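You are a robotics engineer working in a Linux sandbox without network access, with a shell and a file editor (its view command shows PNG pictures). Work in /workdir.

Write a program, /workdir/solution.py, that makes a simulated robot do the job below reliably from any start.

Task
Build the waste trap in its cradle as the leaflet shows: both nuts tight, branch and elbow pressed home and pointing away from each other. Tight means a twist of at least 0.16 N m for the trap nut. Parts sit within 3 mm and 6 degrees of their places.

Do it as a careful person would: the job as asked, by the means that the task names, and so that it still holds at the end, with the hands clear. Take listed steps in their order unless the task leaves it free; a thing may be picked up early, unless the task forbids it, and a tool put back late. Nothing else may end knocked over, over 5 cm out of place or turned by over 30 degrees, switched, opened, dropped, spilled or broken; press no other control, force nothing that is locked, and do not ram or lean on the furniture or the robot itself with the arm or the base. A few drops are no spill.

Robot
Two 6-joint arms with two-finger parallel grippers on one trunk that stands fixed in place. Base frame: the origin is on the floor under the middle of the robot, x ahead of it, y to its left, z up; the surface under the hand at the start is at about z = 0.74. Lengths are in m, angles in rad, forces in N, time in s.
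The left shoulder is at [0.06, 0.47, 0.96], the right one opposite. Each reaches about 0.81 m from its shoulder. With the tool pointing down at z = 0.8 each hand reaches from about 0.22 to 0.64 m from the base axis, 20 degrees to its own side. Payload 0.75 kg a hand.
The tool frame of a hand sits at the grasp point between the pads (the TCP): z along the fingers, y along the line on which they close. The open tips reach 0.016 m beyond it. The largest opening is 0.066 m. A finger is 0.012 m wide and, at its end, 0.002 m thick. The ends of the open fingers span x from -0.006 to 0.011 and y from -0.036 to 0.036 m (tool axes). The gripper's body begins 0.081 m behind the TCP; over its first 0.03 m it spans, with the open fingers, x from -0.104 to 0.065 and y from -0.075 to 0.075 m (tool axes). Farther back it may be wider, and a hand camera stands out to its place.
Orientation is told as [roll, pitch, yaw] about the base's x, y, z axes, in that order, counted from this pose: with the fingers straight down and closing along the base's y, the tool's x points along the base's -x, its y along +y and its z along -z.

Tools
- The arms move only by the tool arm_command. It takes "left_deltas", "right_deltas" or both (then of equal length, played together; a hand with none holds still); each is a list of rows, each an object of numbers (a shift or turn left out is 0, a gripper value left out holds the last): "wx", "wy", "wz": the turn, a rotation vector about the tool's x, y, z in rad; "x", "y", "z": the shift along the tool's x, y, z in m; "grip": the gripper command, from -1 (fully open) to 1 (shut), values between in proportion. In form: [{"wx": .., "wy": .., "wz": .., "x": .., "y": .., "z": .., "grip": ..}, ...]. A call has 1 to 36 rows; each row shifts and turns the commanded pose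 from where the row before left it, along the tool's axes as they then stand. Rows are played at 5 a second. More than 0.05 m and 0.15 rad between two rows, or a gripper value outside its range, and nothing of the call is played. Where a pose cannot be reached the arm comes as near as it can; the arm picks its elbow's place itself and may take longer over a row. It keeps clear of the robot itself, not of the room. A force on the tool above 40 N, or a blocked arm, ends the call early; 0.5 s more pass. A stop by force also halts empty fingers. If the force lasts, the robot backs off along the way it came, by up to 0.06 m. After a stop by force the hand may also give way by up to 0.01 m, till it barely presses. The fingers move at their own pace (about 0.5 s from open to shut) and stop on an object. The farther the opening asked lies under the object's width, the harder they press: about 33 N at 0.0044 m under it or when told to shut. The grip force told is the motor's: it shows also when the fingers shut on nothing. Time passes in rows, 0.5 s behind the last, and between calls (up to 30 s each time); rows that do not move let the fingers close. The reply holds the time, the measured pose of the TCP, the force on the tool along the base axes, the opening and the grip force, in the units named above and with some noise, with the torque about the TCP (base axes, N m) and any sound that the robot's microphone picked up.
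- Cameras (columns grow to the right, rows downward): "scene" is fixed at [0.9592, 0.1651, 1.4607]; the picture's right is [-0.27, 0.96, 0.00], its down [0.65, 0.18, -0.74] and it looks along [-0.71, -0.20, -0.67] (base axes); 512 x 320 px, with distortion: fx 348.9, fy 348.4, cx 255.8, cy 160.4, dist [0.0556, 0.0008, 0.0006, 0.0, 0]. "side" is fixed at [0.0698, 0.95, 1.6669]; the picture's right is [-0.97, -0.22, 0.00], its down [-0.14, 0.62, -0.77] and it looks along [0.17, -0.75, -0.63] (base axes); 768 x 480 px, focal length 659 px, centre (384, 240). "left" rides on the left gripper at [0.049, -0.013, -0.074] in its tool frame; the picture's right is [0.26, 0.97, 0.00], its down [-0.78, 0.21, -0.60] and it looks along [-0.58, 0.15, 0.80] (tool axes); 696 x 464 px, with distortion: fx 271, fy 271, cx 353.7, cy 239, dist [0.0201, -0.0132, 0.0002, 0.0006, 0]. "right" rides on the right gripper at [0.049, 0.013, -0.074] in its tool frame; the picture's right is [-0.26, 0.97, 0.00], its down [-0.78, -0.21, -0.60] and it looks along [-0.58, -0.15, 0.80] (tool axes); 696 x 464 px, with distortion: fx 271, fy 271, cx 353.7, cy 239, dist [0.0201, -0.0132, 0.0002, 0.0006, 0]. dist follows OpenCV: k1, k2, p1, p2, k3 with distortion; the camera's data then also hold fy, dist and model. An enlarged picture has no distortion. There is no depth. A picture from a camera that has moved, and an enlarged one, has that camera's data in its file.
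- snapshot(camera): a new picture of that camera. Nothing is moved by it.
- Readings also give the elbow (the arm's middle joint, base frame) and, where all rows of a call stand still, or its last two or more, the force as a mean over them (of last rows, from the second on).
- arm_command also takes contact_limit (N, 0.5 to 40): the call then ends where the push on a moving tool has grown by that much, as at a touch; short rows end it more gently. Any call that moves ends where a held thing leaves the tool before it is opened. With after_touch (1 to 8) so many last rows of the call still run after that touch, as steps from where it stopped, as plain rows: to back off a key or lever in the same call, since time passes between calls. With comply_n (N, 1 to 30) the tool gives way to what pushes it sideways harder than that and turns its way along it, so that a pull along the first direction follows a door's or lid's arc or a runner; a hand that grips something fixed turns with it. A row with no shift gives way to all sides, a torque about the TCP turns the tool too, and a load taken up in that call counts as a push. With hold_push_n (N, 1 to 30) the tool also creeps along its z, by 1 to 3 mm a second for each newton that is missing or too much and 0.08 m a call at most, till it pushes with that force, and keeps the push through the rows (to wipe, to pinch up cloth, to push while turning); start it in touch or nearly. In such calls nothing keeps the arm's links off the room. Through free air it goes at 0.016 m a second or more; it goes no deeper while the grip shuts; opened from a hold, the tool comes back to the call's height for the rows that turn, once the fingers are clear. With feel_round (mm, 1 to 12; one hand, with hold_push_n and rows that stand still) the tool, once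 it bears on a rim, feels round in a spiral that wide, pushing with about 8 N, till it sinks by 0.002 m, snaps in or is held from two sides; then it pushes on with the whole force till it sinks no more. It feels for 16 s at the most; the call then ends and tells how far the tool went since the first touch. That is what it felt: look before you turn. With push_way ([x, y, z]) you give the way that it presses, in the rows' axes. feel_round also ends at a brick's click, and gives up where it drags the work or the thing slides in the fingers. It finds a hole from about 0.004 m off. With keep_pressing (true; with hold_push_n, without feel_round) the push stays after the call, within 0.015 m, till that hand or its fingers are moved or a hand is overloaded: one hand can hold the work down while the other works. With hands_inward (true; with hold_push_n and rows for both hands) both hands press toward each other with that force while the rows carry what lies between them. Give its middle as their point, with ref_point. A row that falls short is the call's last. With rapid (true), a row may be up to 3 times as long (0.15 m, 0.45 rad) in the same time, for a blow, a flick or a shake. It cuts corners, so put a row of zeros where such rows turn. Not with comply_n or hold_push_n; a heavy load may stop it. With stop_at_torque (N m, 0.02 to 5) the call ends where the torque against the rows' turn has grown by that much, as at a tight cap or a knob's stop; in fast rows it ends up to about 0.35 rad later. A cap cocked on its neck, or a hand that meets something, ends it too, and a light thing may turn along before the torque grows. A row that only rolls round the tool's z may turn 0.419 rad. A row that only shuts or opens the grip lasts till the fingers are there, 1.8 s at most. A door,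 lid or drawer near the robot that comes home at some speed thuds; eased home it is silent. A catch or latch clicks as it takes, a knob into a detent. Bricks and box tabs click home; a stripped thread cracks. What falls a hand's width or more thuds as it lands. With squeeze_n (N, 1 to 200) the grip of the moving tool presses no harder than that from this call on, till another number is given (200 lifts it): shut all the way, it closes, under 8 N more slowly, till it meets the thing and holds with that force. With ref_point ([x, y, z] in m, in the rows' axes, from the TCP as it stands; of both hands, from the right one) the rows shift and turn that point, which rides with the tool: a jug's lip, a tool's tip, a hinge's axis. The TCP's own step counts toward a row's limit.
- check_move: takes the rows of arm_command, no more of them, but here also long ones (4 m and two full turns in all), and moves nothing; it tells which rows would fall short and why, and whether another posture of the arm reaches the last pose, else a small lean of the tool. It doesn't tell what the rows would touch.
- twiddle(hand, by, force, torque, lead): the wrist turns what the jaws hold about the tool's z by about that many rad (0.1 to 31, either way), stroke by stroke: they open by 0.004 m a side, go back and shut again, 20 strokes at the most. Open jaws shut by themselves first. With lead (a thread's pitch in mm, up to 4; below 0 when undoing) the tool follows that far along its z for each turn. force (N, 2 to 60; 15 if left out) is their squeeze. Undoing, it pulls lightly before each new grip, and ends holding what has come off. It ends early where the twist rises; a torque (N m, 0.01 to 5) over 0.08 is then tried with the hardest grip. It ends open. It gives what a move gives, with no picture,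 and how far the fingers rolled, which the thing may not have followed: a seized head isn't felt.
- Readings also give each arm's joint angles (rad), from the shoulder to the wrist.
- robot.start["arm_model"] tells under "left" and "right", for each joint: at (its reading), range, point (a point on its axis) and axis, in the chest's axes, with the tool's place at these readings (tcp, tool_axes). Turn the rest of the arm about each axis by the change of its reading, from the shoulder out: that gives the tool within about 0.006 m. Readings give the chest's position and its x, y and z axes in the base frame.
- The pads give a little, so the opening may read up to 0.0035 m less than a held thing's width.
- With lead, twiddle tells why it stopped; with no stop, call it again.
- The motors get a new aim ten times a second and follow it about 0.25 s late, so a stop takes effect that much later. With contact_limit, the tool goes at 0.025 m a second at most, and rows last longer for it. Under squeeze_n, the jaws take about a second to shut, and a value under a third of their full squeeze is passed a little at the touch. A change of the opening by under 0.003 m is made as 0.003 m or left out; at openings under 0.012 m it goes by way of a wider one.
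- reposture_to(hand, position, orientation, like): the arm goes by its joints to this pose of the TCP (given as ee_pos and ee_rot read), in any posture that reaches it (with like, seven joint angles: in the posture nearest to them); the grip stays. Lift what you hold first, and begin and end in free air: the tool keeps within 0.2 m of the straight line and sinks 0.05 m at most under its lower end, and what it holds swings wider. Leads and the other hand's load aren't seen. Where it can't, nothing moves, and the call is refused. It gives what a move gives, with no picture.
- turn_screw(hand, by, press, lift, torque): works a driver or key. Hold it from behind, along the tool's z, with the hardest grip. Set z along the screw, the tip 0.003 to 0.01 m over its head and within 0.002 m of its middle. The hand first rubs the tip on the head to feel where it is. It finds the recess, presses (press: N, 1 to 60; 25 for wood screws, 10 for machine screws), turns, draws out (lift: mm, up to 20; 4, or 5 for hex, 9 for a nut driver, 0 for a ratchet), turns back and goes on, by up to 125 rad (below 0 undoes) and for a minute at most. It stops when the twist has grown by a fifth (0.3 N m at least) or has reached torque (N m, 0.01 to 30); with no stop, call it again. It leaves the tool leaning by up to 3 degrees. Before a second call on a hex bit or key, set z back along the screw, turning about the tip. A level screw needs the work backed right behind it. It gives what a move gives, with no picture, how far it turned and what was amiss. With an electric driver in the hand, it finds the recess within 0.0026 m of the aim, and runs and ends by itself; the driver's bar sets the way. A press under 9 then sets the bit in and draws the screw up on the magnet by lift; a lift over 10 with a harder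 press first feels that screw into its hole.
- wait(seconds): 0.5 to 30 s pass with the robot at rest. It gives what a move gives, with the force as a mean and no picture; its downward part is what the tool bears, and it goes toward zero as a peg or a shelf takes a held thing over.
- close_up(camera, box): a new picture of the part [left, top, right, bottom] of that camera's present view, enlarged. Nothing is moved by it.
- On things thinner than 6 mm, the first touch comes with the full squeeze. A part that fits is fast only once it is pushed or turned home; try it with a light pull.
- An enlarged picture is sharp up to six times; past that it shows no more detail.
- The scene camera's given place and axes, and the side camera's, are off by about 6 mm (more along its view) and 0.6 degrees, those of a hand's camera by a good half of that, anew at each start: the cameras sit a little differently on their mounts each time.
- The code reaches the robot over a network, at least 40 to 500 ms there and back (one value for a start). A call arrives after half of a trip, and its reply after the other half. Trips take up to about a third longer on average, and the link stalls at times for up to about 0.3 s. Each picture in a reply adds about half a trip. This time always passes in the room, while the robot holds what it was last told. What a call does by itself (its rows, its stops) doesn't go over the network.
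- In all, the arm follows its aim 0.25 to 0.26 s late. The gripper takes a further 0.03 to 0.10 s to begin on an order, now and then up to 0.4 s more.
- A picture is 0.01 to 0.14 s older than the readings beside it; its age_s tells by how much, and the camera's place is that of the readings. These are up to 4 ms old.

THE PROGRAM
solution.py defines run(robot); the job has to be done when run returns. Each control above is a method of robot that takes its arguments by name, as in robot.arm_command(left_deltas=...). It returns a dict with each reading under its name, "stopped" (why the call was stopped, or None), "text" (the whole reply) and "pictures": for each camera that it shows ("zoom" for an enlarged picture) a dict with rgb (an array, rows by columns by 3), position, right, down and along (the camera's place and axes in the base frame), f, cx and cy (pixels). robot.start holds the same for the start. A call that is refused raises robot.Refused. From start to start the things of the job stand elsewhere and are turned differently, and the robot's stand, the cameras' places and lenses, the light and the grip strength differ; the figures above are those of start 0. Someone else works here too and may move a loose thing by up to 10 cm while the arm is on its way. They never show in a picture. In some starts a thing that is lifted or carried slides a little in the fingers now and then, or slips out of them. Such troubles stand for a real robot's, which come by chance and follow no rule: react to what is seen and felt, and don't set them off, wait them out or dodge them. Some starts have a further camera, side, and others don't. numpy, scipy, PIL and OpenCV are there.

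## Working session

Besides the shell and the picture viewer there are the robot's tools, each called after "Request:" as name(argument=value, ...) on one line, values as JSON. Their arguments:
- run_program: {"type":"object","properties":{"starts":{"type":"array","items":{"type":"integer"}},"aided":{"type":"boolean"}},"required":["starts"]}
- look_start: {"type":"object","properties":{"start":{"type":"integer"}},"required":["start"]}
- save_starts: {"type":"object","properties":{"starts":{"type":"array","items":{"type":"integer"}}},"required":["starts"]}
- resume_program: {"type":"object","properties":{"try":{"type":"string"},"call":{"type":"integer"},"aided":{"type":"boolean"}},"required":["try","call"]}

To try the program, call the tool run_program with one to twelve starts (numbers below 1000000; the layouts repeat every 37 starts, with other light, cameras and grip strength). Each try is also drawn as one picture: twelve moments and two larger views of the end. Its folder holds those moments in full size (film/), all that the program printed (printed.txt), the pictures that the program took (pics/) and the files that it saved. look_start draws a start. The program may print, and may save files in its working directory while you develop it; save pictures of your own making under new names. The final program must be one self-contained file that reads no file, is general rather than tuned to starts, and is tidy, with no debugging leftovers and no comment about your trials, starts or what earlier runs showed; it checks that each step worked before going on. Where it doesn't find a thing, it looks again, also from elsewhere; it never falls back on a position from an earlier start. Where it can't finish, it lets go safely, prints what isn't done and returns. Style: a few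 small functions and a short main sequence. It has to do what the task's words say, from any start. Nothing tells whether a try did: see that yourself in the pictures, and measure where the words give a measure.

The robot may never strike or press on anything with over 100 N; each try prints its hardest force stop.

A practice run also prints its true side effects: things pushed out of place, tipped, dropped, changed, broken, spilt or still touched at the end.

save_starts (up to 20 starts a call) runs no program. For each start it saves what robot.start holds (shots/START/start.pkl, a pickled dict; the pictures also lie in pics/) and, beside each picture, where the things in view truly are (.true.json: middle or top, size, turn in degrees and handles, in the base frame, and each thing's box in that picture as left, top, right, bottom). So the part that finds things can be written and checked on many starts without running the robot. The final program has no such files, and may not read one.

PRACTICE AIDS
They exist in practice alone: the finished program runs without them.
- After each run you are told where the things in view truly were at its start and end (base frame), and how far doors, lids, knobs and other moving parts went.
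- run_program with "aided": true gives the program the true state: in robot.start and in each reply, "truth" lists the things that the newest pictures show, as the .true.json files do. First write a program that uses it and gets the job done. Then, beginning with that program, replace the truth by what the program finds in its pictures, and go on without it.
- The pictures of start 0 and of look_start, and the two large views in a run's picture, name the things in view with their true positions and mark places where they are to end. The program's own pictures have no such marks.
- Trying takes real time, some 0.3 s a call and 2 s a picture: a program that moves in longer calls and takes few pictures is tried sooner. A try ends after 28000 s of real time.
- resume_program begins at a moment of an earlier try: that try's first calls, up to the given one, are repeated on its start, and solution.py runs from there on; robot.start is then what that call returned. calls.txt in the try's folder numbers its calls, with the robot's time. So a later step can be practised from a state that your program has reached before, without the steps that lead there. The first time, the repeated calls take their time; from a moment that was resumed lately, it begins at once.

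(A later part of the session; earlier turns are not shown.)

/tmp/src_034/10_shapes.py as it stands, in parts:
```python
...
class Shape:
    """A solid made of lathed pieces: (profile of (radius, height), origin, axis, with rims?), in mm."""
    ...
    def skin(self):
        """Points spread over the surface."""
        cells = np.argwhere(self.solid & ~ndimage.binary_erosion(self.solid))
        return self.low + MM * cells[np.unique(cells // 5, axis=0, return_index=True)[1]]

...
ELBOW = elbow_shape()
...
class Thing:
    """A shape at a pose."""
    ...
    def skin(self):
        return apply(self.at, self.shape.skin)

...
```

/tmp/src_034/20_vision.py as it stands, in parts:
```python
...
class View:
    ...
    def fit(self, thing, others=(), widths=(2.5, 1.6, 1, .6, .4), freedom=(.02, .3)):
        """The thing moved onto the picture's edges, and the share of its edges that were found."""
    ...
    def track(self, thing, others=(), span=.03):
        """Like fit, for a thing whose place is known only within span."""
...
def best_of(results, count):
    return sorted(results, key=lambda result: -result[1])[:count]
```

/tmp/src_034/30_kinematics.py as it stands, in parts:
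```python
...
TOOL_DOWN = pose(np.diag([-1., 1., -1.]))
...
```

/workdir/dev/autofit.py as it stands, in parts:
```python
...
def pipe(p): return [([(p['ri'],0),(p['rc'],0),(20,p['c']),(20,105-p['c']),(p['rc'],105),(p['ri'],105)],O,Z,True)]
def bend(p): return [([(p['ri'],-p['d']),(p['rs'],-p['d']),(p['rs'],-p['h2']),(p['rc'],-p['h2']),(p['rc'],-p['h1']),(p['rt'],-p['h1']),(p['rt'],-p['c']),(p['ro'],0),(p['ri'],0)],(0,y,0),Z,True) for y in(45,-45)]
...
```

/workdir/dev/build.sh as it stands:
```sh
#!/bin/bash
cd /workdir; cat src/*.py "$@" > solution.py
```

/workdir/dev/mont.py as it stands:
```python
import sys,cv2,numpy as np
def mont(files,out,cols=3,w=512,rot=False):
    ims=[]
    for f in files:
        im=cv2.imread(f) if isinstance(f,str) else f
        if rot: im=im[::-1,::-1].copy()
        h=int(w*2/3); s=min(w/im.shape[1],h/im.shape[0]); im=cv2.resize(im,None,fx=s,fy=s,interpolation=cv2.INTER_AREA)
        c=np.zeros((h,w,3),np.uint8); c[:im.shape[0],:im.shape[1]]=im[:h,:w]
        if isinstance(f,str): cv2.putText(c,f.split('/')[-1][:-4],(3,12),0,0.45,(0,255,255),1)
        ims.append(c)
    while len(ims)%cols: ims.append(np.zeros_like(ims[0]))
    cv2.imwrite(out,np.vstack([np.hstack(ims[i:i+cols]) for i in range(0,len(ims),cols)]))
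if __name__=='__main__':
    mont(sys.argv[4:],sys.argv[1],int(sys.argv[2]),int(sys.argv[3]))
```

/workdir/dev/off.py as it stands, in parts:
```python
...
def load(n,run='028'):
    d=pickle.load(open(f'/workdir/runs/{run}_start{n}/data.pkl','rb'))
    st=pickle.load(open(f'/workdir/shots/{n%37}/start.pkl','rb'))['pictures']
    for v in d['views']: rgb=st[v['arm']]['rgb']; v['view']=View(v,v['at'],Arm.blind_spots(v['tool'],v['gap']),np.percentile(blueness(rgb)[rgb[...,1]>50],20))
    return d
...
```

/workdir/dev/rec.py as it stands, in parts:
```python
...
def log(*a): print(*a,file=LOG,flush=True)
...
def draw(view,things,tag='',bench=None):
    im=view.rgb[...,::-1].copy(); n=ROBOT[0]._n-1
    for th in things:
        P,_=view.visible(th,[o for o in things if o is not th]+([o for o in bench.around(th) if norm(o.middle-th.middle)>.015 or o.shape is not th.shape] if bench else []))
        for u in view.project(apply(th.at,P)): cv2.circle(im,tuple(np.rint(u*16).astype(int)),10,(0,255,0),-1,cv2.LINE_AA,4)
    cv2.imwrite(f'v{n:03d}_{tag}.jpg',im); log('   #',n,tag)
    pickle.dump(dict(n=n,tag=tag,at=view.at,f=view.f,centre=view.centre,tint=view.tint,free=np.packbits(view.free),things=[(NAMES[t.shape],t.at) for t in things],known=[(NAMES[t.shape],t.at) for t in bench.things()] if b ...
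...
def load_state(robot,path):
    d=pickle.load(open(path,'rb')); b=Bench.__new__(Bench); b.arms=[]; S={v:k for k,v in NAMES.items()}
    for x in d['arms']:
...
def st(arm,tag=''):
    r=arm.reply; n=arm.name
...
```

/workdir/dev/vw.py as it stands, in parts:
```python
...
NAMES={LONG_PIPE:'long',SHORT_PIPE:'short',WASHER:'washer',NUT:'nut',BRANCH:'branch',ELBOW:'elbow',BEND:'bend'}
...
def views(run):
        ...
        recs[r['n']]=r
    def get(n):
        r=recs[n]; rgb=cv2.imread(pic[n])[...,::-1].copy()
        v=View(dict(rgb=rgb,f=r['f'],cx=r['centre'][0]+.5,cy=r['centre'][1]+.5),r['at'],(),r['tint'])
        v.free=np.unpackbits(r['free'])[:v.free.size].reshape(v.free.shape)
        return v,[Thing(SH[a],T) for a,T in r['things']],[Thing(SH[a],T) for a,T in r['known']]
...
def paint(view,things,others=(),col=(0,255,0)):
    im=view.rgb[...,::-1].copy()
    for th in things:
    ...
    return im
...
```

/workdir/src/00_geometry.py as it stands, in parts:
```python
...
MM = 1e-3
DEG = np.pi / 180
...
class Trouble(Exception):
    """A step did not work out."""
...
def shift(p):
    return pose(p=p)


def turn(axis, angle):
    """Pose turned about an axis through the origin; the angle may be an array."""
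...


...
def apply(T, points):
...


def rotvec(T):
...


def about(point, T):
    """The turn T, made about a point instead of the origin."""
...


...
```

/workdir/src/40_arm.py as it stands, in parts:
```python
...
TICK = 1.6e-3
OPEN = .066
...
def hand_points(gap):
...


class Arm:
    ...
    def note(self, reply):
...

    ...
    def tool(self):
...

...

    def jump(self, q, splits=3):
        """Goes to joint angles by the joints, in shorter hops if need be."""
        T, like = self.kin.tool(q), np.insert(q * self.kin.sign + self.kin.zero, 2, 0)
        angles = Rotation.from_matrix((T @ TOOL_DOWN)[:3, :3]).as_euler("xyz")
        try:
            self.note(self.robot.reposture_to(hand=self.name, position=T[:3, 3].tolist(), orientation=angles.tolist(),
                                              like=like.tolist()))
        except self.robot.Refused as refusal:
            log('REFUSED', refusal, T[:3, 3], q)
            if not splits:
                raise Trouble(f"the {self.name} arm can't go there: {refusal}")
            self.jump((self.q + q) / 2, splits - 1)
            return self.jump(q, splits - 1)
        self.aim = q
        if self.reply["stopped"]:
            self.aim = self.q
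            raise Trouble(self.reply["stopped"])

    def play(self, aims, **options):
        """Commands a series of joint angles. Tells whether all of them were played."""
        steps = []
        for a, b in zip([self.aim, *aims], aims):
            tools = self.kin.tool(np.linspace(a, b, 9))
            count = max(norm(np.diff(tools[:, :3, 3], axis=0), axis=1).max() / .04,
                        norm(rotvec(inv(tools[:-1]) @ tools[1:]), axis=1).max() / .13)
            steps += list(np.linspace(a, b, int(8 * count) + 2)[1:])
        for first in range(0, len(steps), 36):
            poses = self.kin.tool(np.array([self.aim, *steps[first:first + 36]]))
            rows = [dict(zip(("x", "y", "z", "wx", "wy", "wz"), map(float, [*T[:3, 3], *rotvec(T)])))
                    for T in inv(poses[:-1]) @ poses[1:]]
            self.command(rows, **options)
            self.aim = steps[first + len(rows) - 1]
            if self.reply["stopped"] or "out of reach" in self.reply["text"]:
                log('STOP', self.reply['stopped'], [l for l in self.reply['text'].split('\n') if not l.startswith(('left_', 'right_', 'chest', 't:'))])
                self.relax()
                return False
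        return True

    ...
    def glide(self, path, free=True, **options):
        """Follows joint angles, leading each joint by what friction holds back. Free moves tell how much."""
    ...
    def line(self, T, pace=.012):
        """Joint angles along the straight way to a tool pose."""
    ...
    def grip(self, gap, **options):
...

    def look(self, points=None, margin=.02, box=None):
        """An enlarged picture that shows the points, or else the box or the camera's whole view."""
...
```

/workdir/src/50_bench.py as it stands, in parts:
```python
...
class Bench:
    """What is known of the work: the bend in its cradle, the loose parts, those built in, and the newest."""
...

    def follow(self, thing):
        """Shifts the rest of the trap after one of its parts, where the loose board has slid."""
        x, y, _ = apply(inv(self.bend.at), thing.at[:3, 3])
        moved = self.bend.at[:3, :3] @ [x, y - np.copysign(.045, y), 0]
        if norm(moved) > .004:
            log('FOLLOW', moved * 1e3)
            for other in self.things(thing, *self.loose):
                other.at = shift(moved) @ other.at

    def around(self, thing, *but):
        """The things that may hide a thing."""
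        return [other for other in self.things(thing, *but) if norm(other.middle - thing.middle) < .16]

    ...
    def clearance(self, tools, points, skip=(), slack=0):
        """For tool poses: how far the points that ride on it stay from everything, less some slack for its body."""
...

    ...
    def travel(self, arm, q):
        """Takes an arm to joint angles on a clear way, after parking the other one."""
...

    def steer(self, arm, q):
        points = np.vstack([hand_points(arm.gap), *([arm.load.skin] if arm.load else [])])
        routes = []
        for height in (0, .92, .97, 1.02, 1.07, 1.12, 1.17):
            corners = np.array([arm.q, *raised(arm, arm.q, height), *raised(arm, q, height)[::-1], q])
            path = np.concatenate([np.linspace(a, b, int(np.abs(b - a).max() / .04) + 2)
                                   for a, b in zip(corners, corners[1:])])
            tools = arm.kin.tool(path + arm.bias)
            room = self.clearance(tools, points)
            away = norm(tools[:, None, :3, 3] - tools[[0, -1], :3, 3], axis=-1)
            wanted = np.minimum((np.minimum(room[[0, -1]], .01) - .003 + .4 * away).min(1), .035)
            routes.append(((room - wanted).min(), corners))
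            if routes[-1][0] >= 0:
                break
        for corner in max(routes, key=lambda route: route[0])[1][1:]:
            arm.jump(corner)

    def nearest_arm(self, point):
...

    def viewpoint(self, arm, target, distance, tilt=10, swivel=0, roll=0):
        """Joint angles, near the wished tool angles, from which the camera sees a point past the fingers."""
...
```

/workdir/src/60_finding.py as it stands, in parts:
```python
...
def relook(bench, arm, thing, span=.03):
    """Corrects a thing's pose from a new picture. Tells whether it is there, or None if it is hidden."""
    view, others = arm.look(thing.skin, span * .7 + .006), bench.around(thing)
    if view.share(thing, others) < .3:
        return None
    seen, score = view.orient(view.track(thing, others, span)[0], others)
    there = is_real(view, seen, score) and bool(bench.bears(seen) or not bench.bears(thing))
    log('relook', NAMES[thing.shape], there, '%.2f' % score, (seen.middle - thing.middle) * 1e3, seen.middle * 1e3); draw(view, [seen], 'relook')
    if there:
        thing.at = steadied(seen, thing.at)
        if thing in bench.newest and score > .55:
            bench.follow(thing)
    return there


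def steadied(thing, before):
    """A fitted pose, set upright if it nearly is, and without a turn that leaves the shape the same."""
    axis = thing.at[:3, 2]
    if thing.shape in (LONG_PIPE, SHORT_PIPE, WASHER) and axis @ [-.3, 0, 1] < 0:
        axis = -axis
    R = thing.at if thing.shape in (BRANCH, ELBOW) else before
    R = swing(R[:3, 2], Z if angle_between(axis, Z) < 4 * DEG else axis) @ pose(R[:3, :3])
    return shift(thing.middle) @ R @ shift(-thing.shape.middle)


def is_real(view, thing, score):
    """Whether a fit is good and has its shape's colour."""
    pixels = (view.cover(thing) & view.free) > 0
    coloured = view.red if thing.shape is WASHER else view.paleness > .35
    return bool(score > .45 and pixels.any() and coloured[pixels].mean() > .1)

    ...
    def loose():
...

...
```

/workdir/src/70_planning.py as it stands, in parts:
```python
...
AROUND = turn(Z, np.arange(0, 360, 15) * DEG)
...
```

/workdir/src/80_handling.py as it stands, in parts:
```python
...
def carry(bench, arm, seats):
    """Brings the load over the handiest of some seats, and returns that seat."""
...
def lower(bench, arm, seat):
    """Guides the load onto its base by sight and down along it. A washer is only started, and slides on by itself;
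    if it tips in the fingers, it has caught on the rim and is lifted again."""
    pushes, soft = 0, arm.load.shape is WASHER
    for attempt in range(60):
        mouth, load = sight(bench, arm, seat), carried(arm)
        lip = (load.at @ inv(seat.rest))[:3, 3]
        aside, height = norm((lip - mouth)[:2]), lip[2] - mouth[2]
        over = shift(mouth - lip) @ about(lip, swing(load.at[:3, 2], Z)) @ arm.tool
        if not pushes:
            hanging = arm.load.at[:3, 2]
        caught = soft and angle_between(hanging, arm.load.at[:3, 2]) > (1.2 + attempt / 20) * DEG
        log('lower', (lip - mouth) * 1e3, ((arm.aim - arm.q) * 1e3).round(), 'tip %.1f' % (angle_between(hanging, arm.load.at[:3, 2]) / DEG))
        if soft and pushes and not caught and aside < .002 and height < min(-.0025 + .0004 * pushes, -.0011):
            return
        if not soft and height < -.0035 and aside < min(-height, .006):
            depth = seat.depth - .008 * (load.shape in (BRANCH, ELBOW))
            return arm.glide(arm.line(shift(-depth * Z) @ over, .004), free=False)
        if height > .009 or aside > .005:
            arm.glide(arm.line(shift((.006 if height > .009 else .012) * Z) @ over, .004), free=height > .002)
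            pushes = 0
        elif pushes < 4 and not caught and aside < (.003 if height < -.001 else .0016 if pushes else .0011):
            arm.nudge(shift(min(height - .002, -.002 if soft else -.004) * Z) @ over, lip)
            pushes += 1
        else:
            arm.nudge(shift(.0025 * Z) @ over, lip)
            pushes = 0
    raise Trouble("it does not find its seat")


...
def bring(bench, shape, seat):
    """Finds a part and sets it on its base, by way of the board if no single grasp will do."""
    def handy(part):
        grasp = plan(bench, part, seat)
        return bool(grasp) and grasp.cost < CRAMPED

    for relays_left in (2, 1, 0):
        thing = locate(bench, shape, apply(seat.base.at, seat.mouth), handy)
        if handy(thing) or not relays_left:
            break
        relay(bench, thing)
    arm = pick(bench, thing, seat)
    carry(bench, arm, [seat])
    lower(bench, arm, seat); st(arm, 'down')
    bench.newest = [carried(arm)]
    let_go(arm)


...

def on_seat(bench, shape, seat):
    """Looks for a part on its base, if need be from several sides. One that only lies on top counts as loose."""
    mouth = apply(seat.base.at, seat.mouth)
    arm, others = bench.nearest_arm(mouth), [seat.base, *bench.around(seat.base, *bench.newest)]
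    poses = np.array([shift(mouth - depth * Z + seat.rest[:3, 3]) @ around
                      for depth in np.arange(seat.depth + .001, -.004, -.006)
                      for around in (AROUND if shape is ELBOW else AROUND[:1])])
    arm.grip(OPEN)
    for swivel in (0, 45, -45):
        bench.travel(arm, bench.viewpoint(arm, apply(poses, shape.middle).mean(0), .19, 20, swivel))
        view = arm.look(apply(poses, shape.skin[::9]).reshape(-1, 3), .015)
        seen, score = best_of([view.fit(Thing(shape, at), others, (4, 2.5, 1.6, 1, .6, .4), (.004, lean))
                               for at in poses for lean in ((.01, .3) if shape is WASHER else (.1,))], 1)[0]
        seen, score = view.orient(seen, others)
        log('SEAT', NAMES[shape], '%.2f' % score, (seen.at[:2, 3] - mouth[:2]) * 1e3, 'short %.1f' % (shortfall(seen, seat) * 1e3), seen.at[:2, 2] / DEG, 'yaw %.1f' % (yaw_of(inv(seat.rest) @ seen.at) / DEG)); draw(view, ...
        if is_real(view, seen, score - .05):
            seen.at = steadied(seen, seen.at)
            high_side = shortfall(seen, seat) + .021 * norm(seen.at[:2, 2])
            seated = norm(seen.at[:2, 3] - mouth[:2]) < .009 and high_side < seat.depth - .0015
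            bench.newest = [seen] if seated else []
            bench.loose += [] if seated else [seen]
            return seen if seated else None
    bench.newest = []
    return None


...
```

View /tmp/m.png

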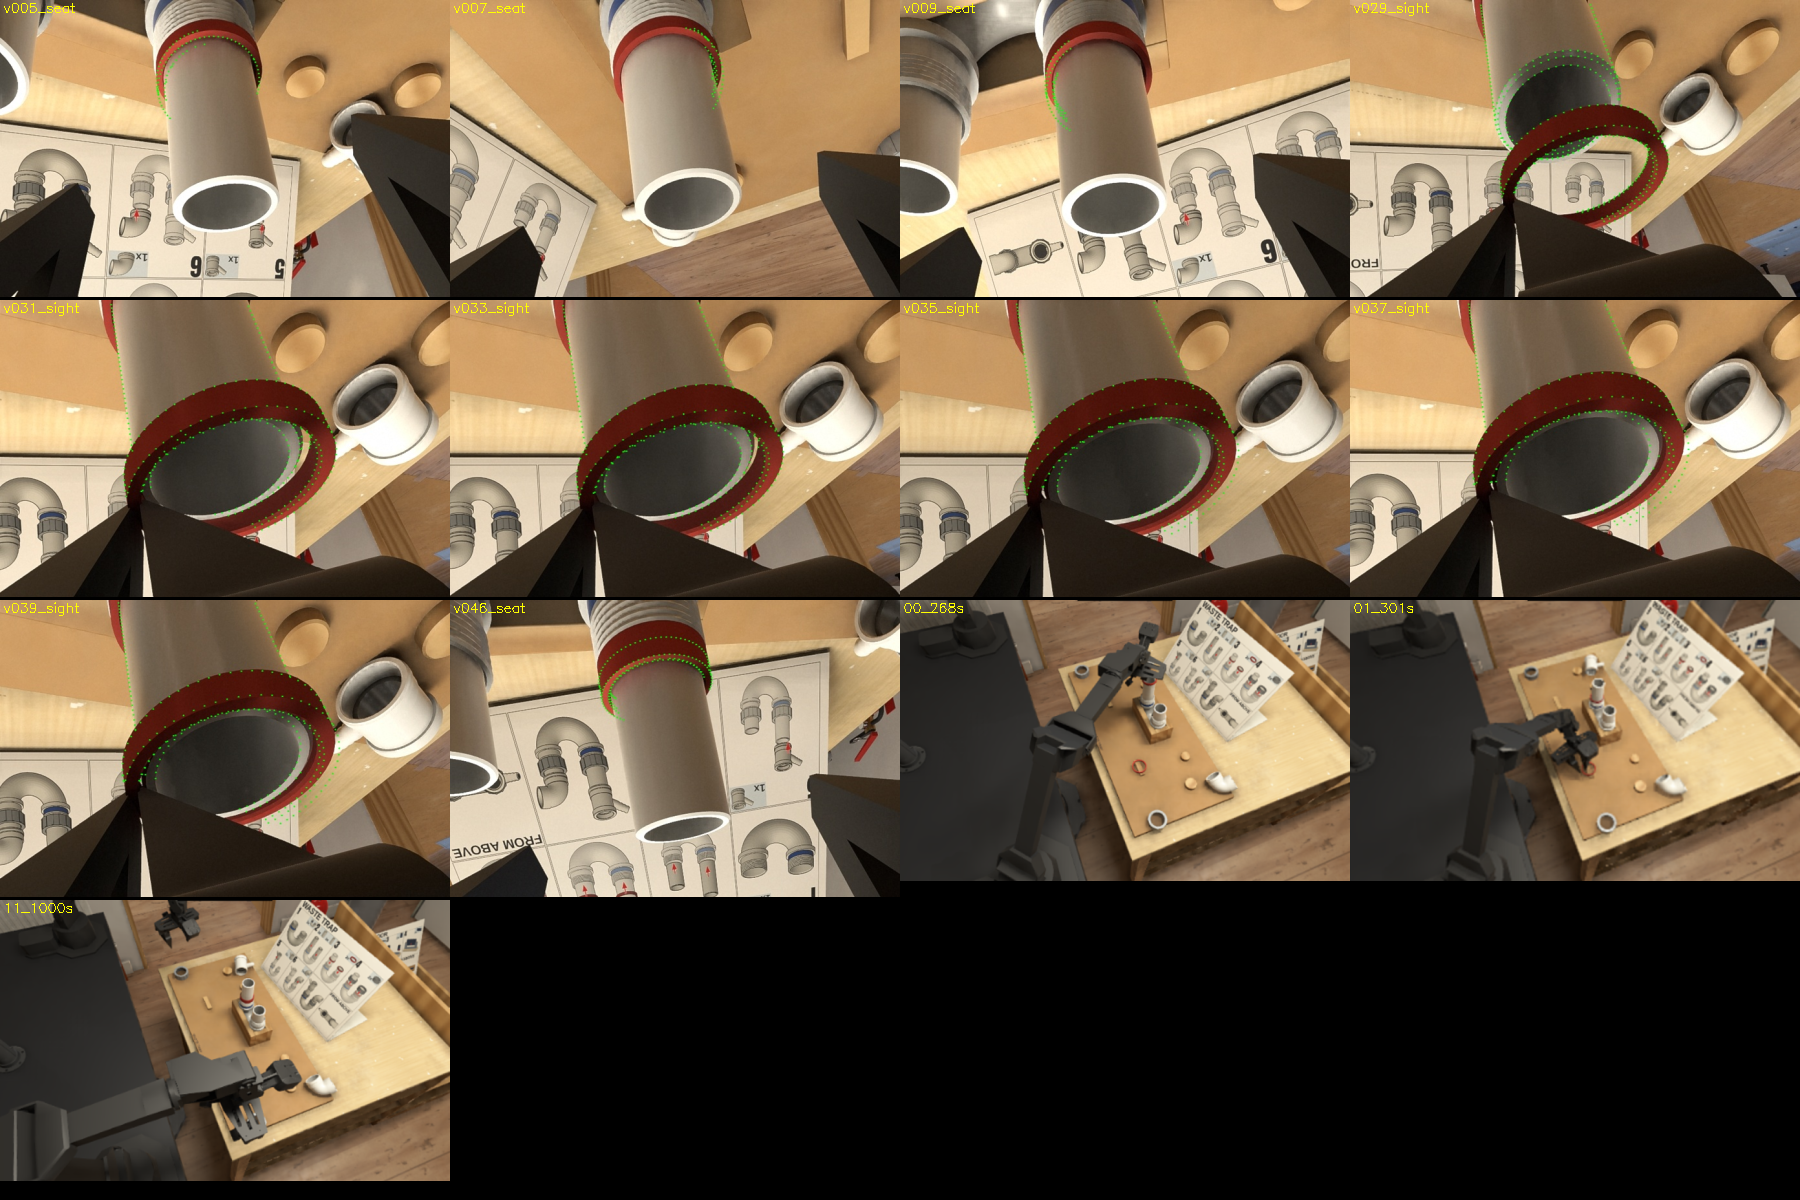

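```bash
cd /workdir && cat > dev/x15.py <<'EOF'
@guard
def run(robot):
    bench=load_state(robot,'/workdir/runs/031_start23/state158.pkl'); arm=bench.arms[1]
    arm.note(robot.start); arm.aim=arm.q+np.array([-1,-23,-5,1,1,1])*1e-3; pipe=bench.built[0]
    def peek(tag):
        st(arm,tag); v=arm.look(); s,c=v.track(pipe,[],.015); log('pipe',c,(s.middle-pipe.middle)*1e3,'clear',bench.clearance(arm.tool[None],hand_points(arm.gap))*1e3); draw(v,[s],tag)
    peek('start')
    arm.grip(.029); peek('open')
    arm.glide(arm.line(shift(.03 * Z) @ arm.tool, .005), free=False); peek('lift')
    arm.grip(OPEN); peek('wide')
    q=bench.viewpoint(arm, apply(pipe.at,[0,0,.07]), .19, 20, 0)
    path=np.linspace(arm.q,q,12); T=arm.kin.tool(path+arm.bias); log(T[:,:3,3]*1e3, bench.clearance(T,hand_points(arm.gap))*1e3)
    j=arm.jump
    def jj(q,s=3): j(q,s); st(arm,'jump')
    arm.jump=jj
    bench.travel(arm,q); peek('view')
EOF
dev/build.sh dev/rec.py dev/x15.py
```

```text
(no output)
```

Request:
resume_program(try="031_start23", call=187)

```text
start 23: the program ran to its end; ended at 281 s after 9 calls; force stops 0; side effects: none; picture: runs/038_start23/film.png
truly, at the start (base frame, m): long pipe middle [0.419, -0.086, 0.81], turned -40.0 degrees; sealing washer middle [0.44, 0.05, 0.771], turned -90.0 degrees; short pipe middle [0.515, -0.392, 0.794], turned 158.0 degrees; sealing washer middle [0.44, -0.25, 0.771], turned -90.0 degrees; trap nut middle [0.393, 0.223, 0.769], turned 39.0 degrees; appliance branch middle [0.64, 0.159, 0.777], turned 160.0 degrees; trap nut middle [0.42, -0.433, 0.769], turned -143.0 degrees; outlet elbow middle [0.654, -0.404, 0.781], turned -2.0 degrees; trap bend middle [0.55, -0.1, 0.811], turned -90.0 degrees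; waste trap board middle [0.51, -0.1, 0.782], turned -90.0 degrees
truly, at the end (base frame, m): long pipe middle [0.55, -0.055, 0.885], turned -10.0 degrees; sealing washer middle [0.549, -0.054, 0.935], turned -120.0 degrees; short pipe middle [0.55, -0.145, 0.869], turned 161.0 degrees; sealing washer middle [0.44, -0.25, 0.771], turned -90.0 degrees; trap nut middle [0.393, 0.223, 0.769], turned 39.0 degrees; appliance branch middle [0.64, 0.159, 0.777], turned 160.0 degrees; trap nut middle [0.42, -0.433, 0.769], turned -143.0 degrees; outlet elbow middle [0.654, -0.404, 0.781], turned -2.0 degrees; trap bend middle [0.55, -0.1, 0.811], turned -90.0 degrees; waste trap board middle [0.51, -0.1, 0.782], turned -90.0 degrees; leaflet middle [0.835, -0.041, 0.873], turned -81.0 degrees
```

```bash
cd /workdir; cat runs/038_start23/log.txt | cut -c1-200;  python3 dev/mont.py /tmp/m.png 3 600 runs/038_start23/v*.jpg
```

```text
start t 269.2 tcp [542.6  -34.79 953.39] lead [ -1. -23.  -5.   1.   1.   1.] F [14.4, 13.5, 6.2] M [-0.14, 0.24, -0.01] gap 0.0022 30.4 
pipe 0.5779796244585865 [-0.8   0.34  0.06] clear [1.]
   # 1 start
open t 272.3 tcp [535.61 -27.73 953.13] lead [-14. -20. -12.  -8.   6.   3.] F [12.9, 17.1, 7.3] M [-0.31, 0.17, 0.07] gap 0.0285 0.1 
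pipe 0.5855416466568375 [1.31 0.07 0.1 ] clear [-1.41]
   # 3 open
lift t 275.5 tcp [540.98 -33.85 973.81] lead [ -3.  -9. -26.   1.  12.   0.] F [-12.5, -10.2, -4.6] M [0.15, -0.25, 0.04] gap 0.029 0.1 
pipe 0.671085383927172 [-1.11  2.42 -1.2 ] clear [19.99]
   # 5 lift
wide t 277.7 tcp [542.22 -34.34 979.86] lead [ -1. -12.  -1.   1.  -8.   0.] F [-12.1, -10.9, -2.4] M [0.04, -0.06, 0.01] gap 0.066 0.1 
pipe 0.623063342394117 [-0.94  1.34 -0.15] clear [26.32]
   # 7 wide
[[542.22 -34.34 979.86]
 [540.22 -38.69 981.89]
 [538.03 -43.16 983.82]
 [535.65 -47.76 985.62]
 [533.1  -52.47 987.31]
 [530.37 -57.31 988.87]
 [527.47 -62.25 990.31]
 [524.39 -67.31 991.62]
 [521.13 -72.48 992.8 ]
 [517.71 -77.74 993.84]
 [514.12 -83.11 994.74]
 [510.36 -88.57 995.51]] [ 26.32  26.37  26.31  28.76  33.91  39.87  44.64  47.27  50.63  54.73 236.58 237.4 ]
jump t 280.0 tcp [510.23 -87.68 968.37] lead [ -1. -45.  -1.   0.  -2.   4.] F [14.8, 14.1, 1.8] M [-0.12, 0.26, 0.02] gap 0.066 0.0 
view t 280.0 tcp [510.23 -87.68 968.37] lead [ -1. -45.  -1.   0.  -2.   4.] F [14.8, 14.1, 1.8] M [-0.12, 0.26, 0.02] gap 0.066 0.0 
pipe 0.6164411157649583 [0.87 2.68 1.8 ] clear [45.48]
   # 9 view
```

View /tmp/m.png

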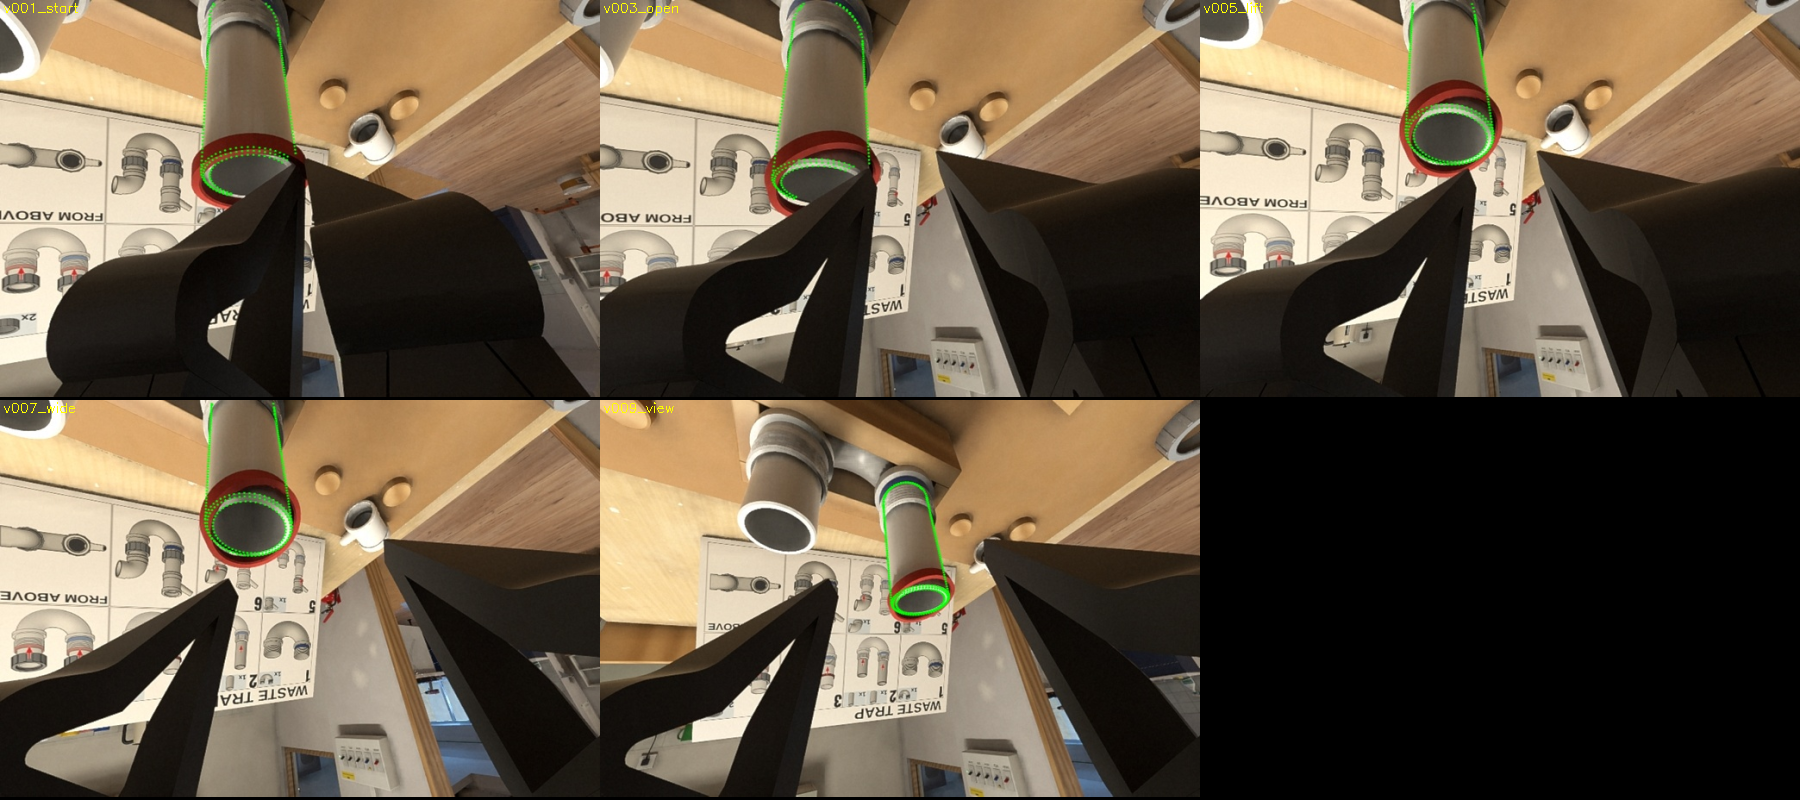

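```bash
cd /workdir
python3 - <<'EOF'
p='src/40_arm.py'; s=open(p).read()
old=s[s.index('    def jump('):s.index('    def play(')]
new='''    def leading(self, start, q):
        """The aim that brings the joints from start to q against their friction."""
        return q + self.lead.mean(0) + np.sign(np.round((q - start) / TICK)) * (self.lead[0] - self.lead[1]) / 2

    def course(self, start, q):
        """The joint angles passed in a jump: each joint sticks till its aim leads enough."""
        aims = np.linspace(start, self.leading(start, q), int(np.abs(q - start).max() / .03) + 4)
        return np.clip(start, aims - self.lead[0], aims - self.lead[1])

    def jump(self, q, splits=3):
        """Goes to joint angles by the joints, in shorter hops if need be."""
        aim = self.leading(self.q, q)
        T, like = self.kin.tool(aim), np.insert(aim * self.kin.sign + self.kin.zero, 2, 0)
        angles = Rotation.from_matrix((T @ TOOL_DOWN)[:3, :3]).as_euler("xyz")
        try:
            self.note(self.robot.reposture_to(hand=self.name, position=T[:3, 3].tolist(), orientation=angles.tolist(),
                                              like=like.tolist()))
        except self.robot.Refused as refusal:
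            log('REFUSED', refusal, T[:3, 3], q)
            if not splits:
                raise Trouble(f"the {self.name} arm can't go there: {refusal}")
            self.jump((self.q + q) / 2, splits - 1)
            return self.jump(q, splits - 1)
        self.aim = aim
        if self.reply["stopped"]:
            self.aim = self.q
            raise Trouble(self.reply["stopped"])

'''
s=s.replace(old,new)
open(p,'w').write(s)

p='src/50_bench.py'; s=open(p).read()
s=s.replace('''            path = np.concatenate([np.linspace(a, b, int(np.abs(b - a).max() / .04) + 2)
                                   for a, b in zip(corners, corners[1:])])
            tools = arm.kin.tool(path + arm.bias)
''','''            tools = arm.kin.tool(np.concatenate([arm.course(a, b) for a, b in zip(corners, corners[1:])]) + arm.bias)
''')
s=s.replace('''        for corner in max(routes, key=lambda route: route[0])[1][1:]:
''','''        if routes[-1][0] < 0: log('ROUTE', np.array([r[0] for r in routes]) * 1e3)
        for corner in max(routes, key=lambda route: route[0])[1][1:]:
''')
old=s[s.index('    def follow('):s.index('    def around(')]
new='''    @functools.lru_cache(1)
    def joined(self, *parts):
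        """The bend and some parts on it, as one shape."""
        frames = [(thing.shape, inv(self.bend.at) @ thing.at) for thing in (self.bend, *parts)]
        return Shape(*[(profile, apply(T, np.multiply(origin, MM)) / MM, T[:3, :3] @ axis, with_rims)
                       for shape, T in frames for profile, origin, axis, with_rims in shape.pieces])

'''
s=s.replace(old,new)
open(p,'w').write(s)

p='src/60_finding.py'; s=open(p).read()
s=s.replace('''        if thing in bench.newest and score > .55:
            bench.follow(thing)
    return there
''','''    return there


def follow(bench, arm):
    """Looks at the trap and, if the loose board has slid, shifts all that is known along with it."""
    trap = Thing(bench.joined(*bench.built), bench.bend.at)
    others = bench.newest + ([Thing(arm.load.shape, arm.tool @ arm.load.at)] if arm.load else [])
    for span in (.02, .1):
        view = arm.look(trap.skin, span)
        seen, score = view.track(trap, others, span)
        moved, turned = seen.middle - trap.middle, rotvec(seen.at @ inv(trap.at))
        log('FOLLOW %.2f' % score, moved * 1e3, turned / DEG); draw(view, [seen], 'follow')
        if score > .4 and abs(moved[2]) < .006 and norm(turned[:2]) < 4 * DEG:
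            if norm(moved[:2]) > .004:
                for thing in bench.things():
                    thing.at = shift(moved * [1, 1, 0]) @ about(trap.middle, turn(Z, turned[2])) @ thing.at
            return
''')
open(p,'w').write(s)

p='src/80_handling.py'; s=open(p).read()
s=s.replace('''        if not pushes:
            hanging''','''        if not attempt or not pushes and height > .0005:
            hanging''')
s=s.replace('''    carry(bench, arm, [seat])
    lower(''','''    carry(bench, arm, [seat])
    follow(bench, arm)
    lower(''')
old=s[s.index('def on_seat('):s.index("        seen, score = best_of([view.fit(Thing(shape, at)")]
new='''def on_seat(bench, shape, seat):
    """Looks for a part on its base, if need be from several sides. One that only lies on top counts as loose."""
    places = np.array([shift(seat.rest[:3, 3] - depth * Z) @ around for depth in np.arange(seat.depth + .001, -.004, -.006)
                       for around in (AROUND if shape is ELBOW else AROUND[:1])])
    for swivel in (0, 45, -45):
        target = apply(seat.base.at, seat.mouth) + apply(places, shape.middle).mean(0)
        arm = bench.nearest_arm(target)
        arm.grip(OPEN)
        bench.travel(arm, bench.viewpoint(arm, target, .19, 20, swivel))
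        follow(bench, arm)
        mouth, others = apply(seat.base.at, seat.mouth), [seat.base, *bench.around(seat.base, *bench.newest)]
        poses = shift(mouth) @ places
        view = arm.look(apply(poses, shape.skin[::9]).reshape(-1, 3), .015)
'''
s=s.replace(old,new)
open(p,'w').write(s)
EOF
cat > /tmp/t_follow.py <<'EOF'
import sys,time; sys.path.insert(0,'/workdir/dev')
from vw import *
ims=[]
for run,ns in (('037_start23',[5,7,9,29,46]),('031_start10',None)):
    V=views(run)
    if ns is None: ns=[n for n,r in V.recs.items() if r['tag']=='seat']
    for n in ns:
        v,things,known=V(n)
        b=Bench.__new__(Bench); b.bend=known[0]
        built=[t for t in known[1:] if t.at[2,3]>.82]
        t0=time.time(); trap=Thing(b.joined(*built),b.bend.at); trap.shape.solid; t1=time.time()
        for off in ([0,0,0],[.012,-.01,0]):
            tr=Thing(trap.shape,shift(off)@trap.at)
            seen,score=v.track(tr,[],.02)
            print(run,n,[NAMES[t.shape] for t in built],'%.2f'%score,(seen.middle-trap.middle)*1e3,rotvec(seen.at@inv(trap.at))/DEG,'%.1f %.1f'%(t1-t0,time.time()-t1))
        ims.append(paint(v,[seen]))
for i,im in enumerate(ims): cv2.imwrite('/tmp/f%02d.png'%i,im)
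mont(['/tmp/f%02d.png'%i for i in range(len(ims))],'/tmp/m.png',5,380)
EOF
python3 /tmp/t_follow.py
```

```text
Traceback (most recent call last):
  File "/tmp/t_follow.py", line 8, in <module>
    v,things,known=V(n)
                   ~^^^
  File "/workdir/dev/vw.py", line 21, in get
    r=recs[n]; rgb=cv2.imread(pic[n])[...,::-1].copy()
                              ~~~^^^
KeyError: 5
```

View /tmp/m.png

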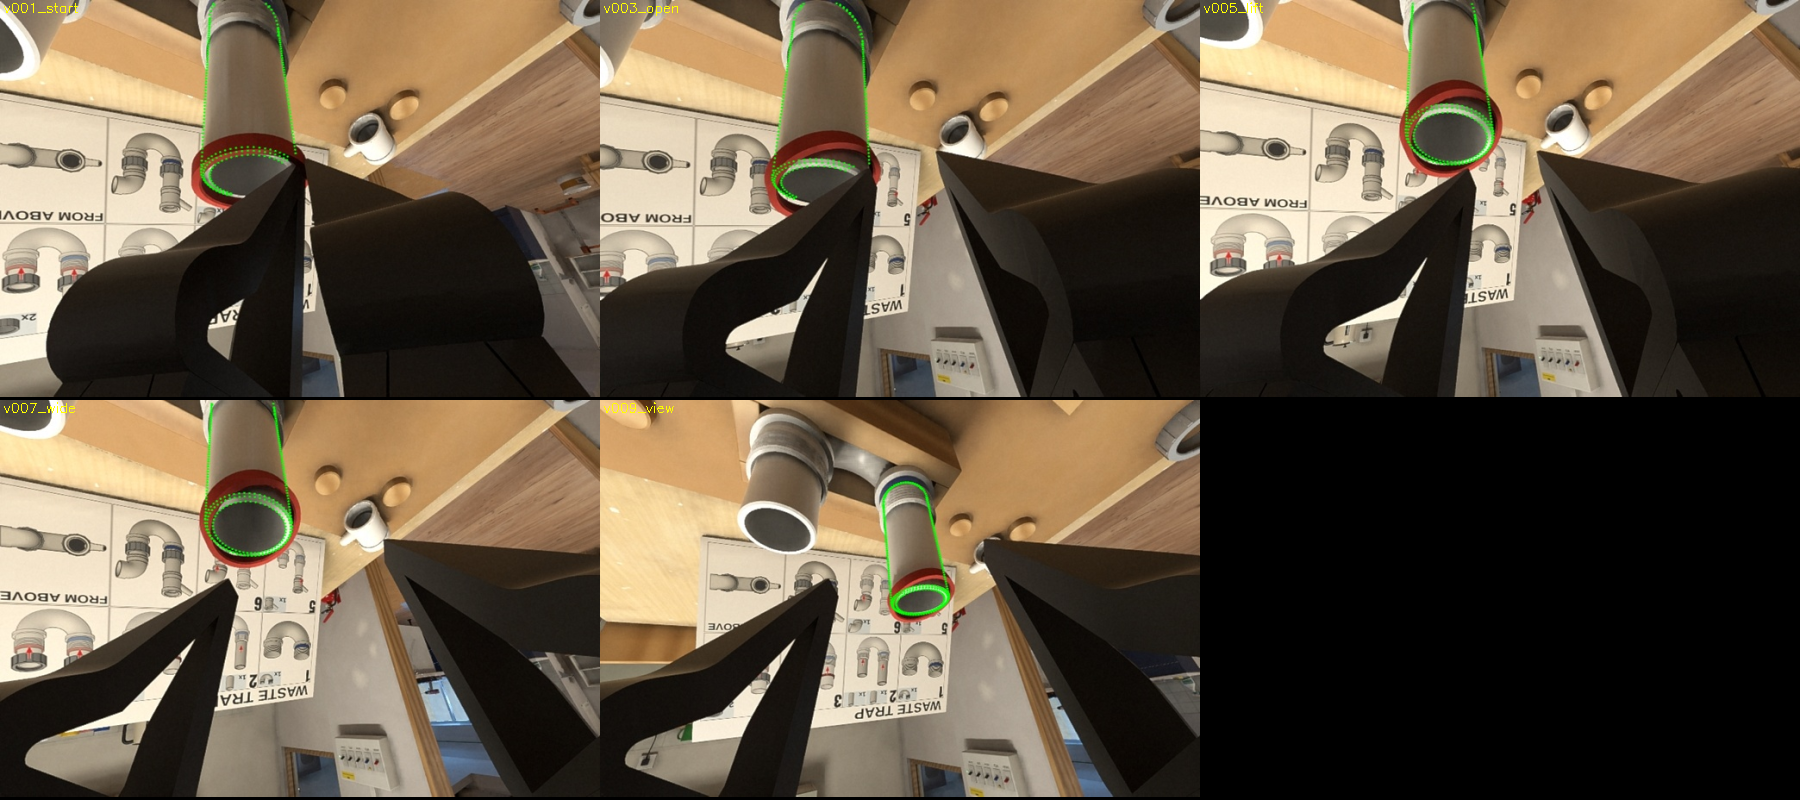

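```bash
cd /workdir && python3 - <<'EOF'
p='dev/vw.py'; s=open(p).read()
s=s.replace("    def get(n):","    off=next(o for o in range(3000) if all(n+o in pic for n in recs)); pic={k-off:v for k,v in pic.items()}\n    def get(n):")
open(p,'w').write(s)
EOF
python3 /tmp/t_follow.py
```

```text
037_start23 5 ['long', 'short'] 0.76 [-7.96 -5.68 -0.11] [ 0.01  0.23 -0.91] 0.5 0.9
037_start23 5 ['long', 'short'] 0.76 [-7.96 -5.68 -0.11] [ 0.01  0.23 -0.91] 0.5 1.8
037_start23 7 ['long', 'short'] 0.71 [ 3.46 -6.54 -0.42] [-0.35  0.41 11.33] 0.4 0.9
037_start23 7 ['long', 'short'] 0.74 [-0.33 -7.13 -0.38] [-0.37  0.41  6.4 ] 0.4 1.7
037_start23 9 ['long', 'short'] 0.60 [-6.3  -4.67 -0.09] [-0.03 -1.28 -1.19] 0.4 0.9
037_start23 9 ['long', 'short'] 0.60 [-6.3  -4.67 -0.09] [-0.03 -1.28 -1.19] 0.4 1.8
037_start23 29 ['long', 'short'] 0.56 [-13.08  -4.51  -0.25] [-1.17  1.71 -6.58] 0.4 0.8
037_start23 29 ['long', 'short'] 0.44 [-1.02 -4.25 -4.68] [-2.33  5.24 10.61] 0.4 1.6
037_start23 46 ['long', 'short', 'washer'] 0.50 [-9.06 -4.75 -0.84] [ 0.57 -0.4  -0.99] 0.6 0.9
037_start23 46 ['long', 'short', 'washer'] 0.43 [-4.67 -4.21 -4.8 ] [-1.38  6.17  2.49] 0.6 1.7
031_start10 116 [] 0.63 [-0.09  0.93  0.33] [ 0.54 -0.43  0.4 ] 0.1 0.3
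031_start10 116 [] 0.63 [-0.09  0.93  0.33] [ 0.53 -0.43  0.4 ] 0.1 0.6
031_start10 257 ['long'] 0.86 [-1.34  0.99 -0.91] [0.28 0.31 0.19] 0.2 0.1
031_start10 257 ['long'] 0.86 [-1.34  0.99 -0.91] [0.28 0.31 0.19] 0.2 0.6
031_start10 292 ['long'] 0.72 [-1.24  0.74 -0.07] [0.23 0.14 0.38] 0.2 0.6
031_start10 292 ['long'] 0.71 [-1.27  0.75 -0.04] [0.23 0.14 0.4 ] 0.2 1.3
031_start10 336 ['long', 'short'] 0.76 [-0.98 -0.54 -0.78] [0.3  0.21 0.18] 0.4 0.9
031_start10 336 ['long', 'short'] 0.76 [-0.98 -0.54 -0.78] [0.3  0.21 0.18] 0.4 1.7
031_start10 387 ['long', 'short', 'washer'] 0.71 [0.9  0.84 1.74] [ 0.37  0.77 -0.86] 0.4 1.1
031_start10 387 ['long', 'short', 'washer'] 0.67 [1.84 0.44 1.11] [ 0.42  0.74 -1.42] 0.4 1.8
031_start10 470 ['long', 'short', 'washer', 'washer'] 0.64 [-0.77  1.16  0.07] [ 0.33  0.07 -0.03] 0.4 1.0
031_start10 470 ['long', 'short', 'washer', 'washer'] 0.64 [-0.77  1.16  0.06] [ 0.33  0.07 -0.05] 0.4 1.9
031_start10 537 ['long', 'short', 'washer', 'washer'] 0.63 [-0.07 -0.95  0.23] [ 0.11 -0.02 -0.24] 0.4 0.9
031_start10 537 ['long', 'short', 'washer', 'washer'] 0.63 [-0.07 -0.95  0.23] [ 0.11 -0.02 -0.24] 0.4 1.7
031_start10 696 ['long', 'short', 'washer', 'washer', 'nut'] 0.64 [-0.64  1.35  2.59] [ 0.67  0.95 -0.2 ] 0.5 1.1
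031_start10 696 ['long', 'short', 'washer', 'washer', 'nut'] 0.52 [1.05 1.   1.85] [ 0.38 -2.22 -0.24] 0.5 2.1
031_start10 870 ['long', 'short', 'washer', 'washer', 'nut', 'nut'] 0.40 [-0.44  0.51 -0.12] [-0.76 -1.79 -1.94] 0.6 1.1
031_start10 870 ['long', 'short', 'washer', 'washer', 'nut', 'nut'] 0.35 [-1.03  1.56  3.23] [-0.35 -0.21 -0.79] 0.6 2.2
```

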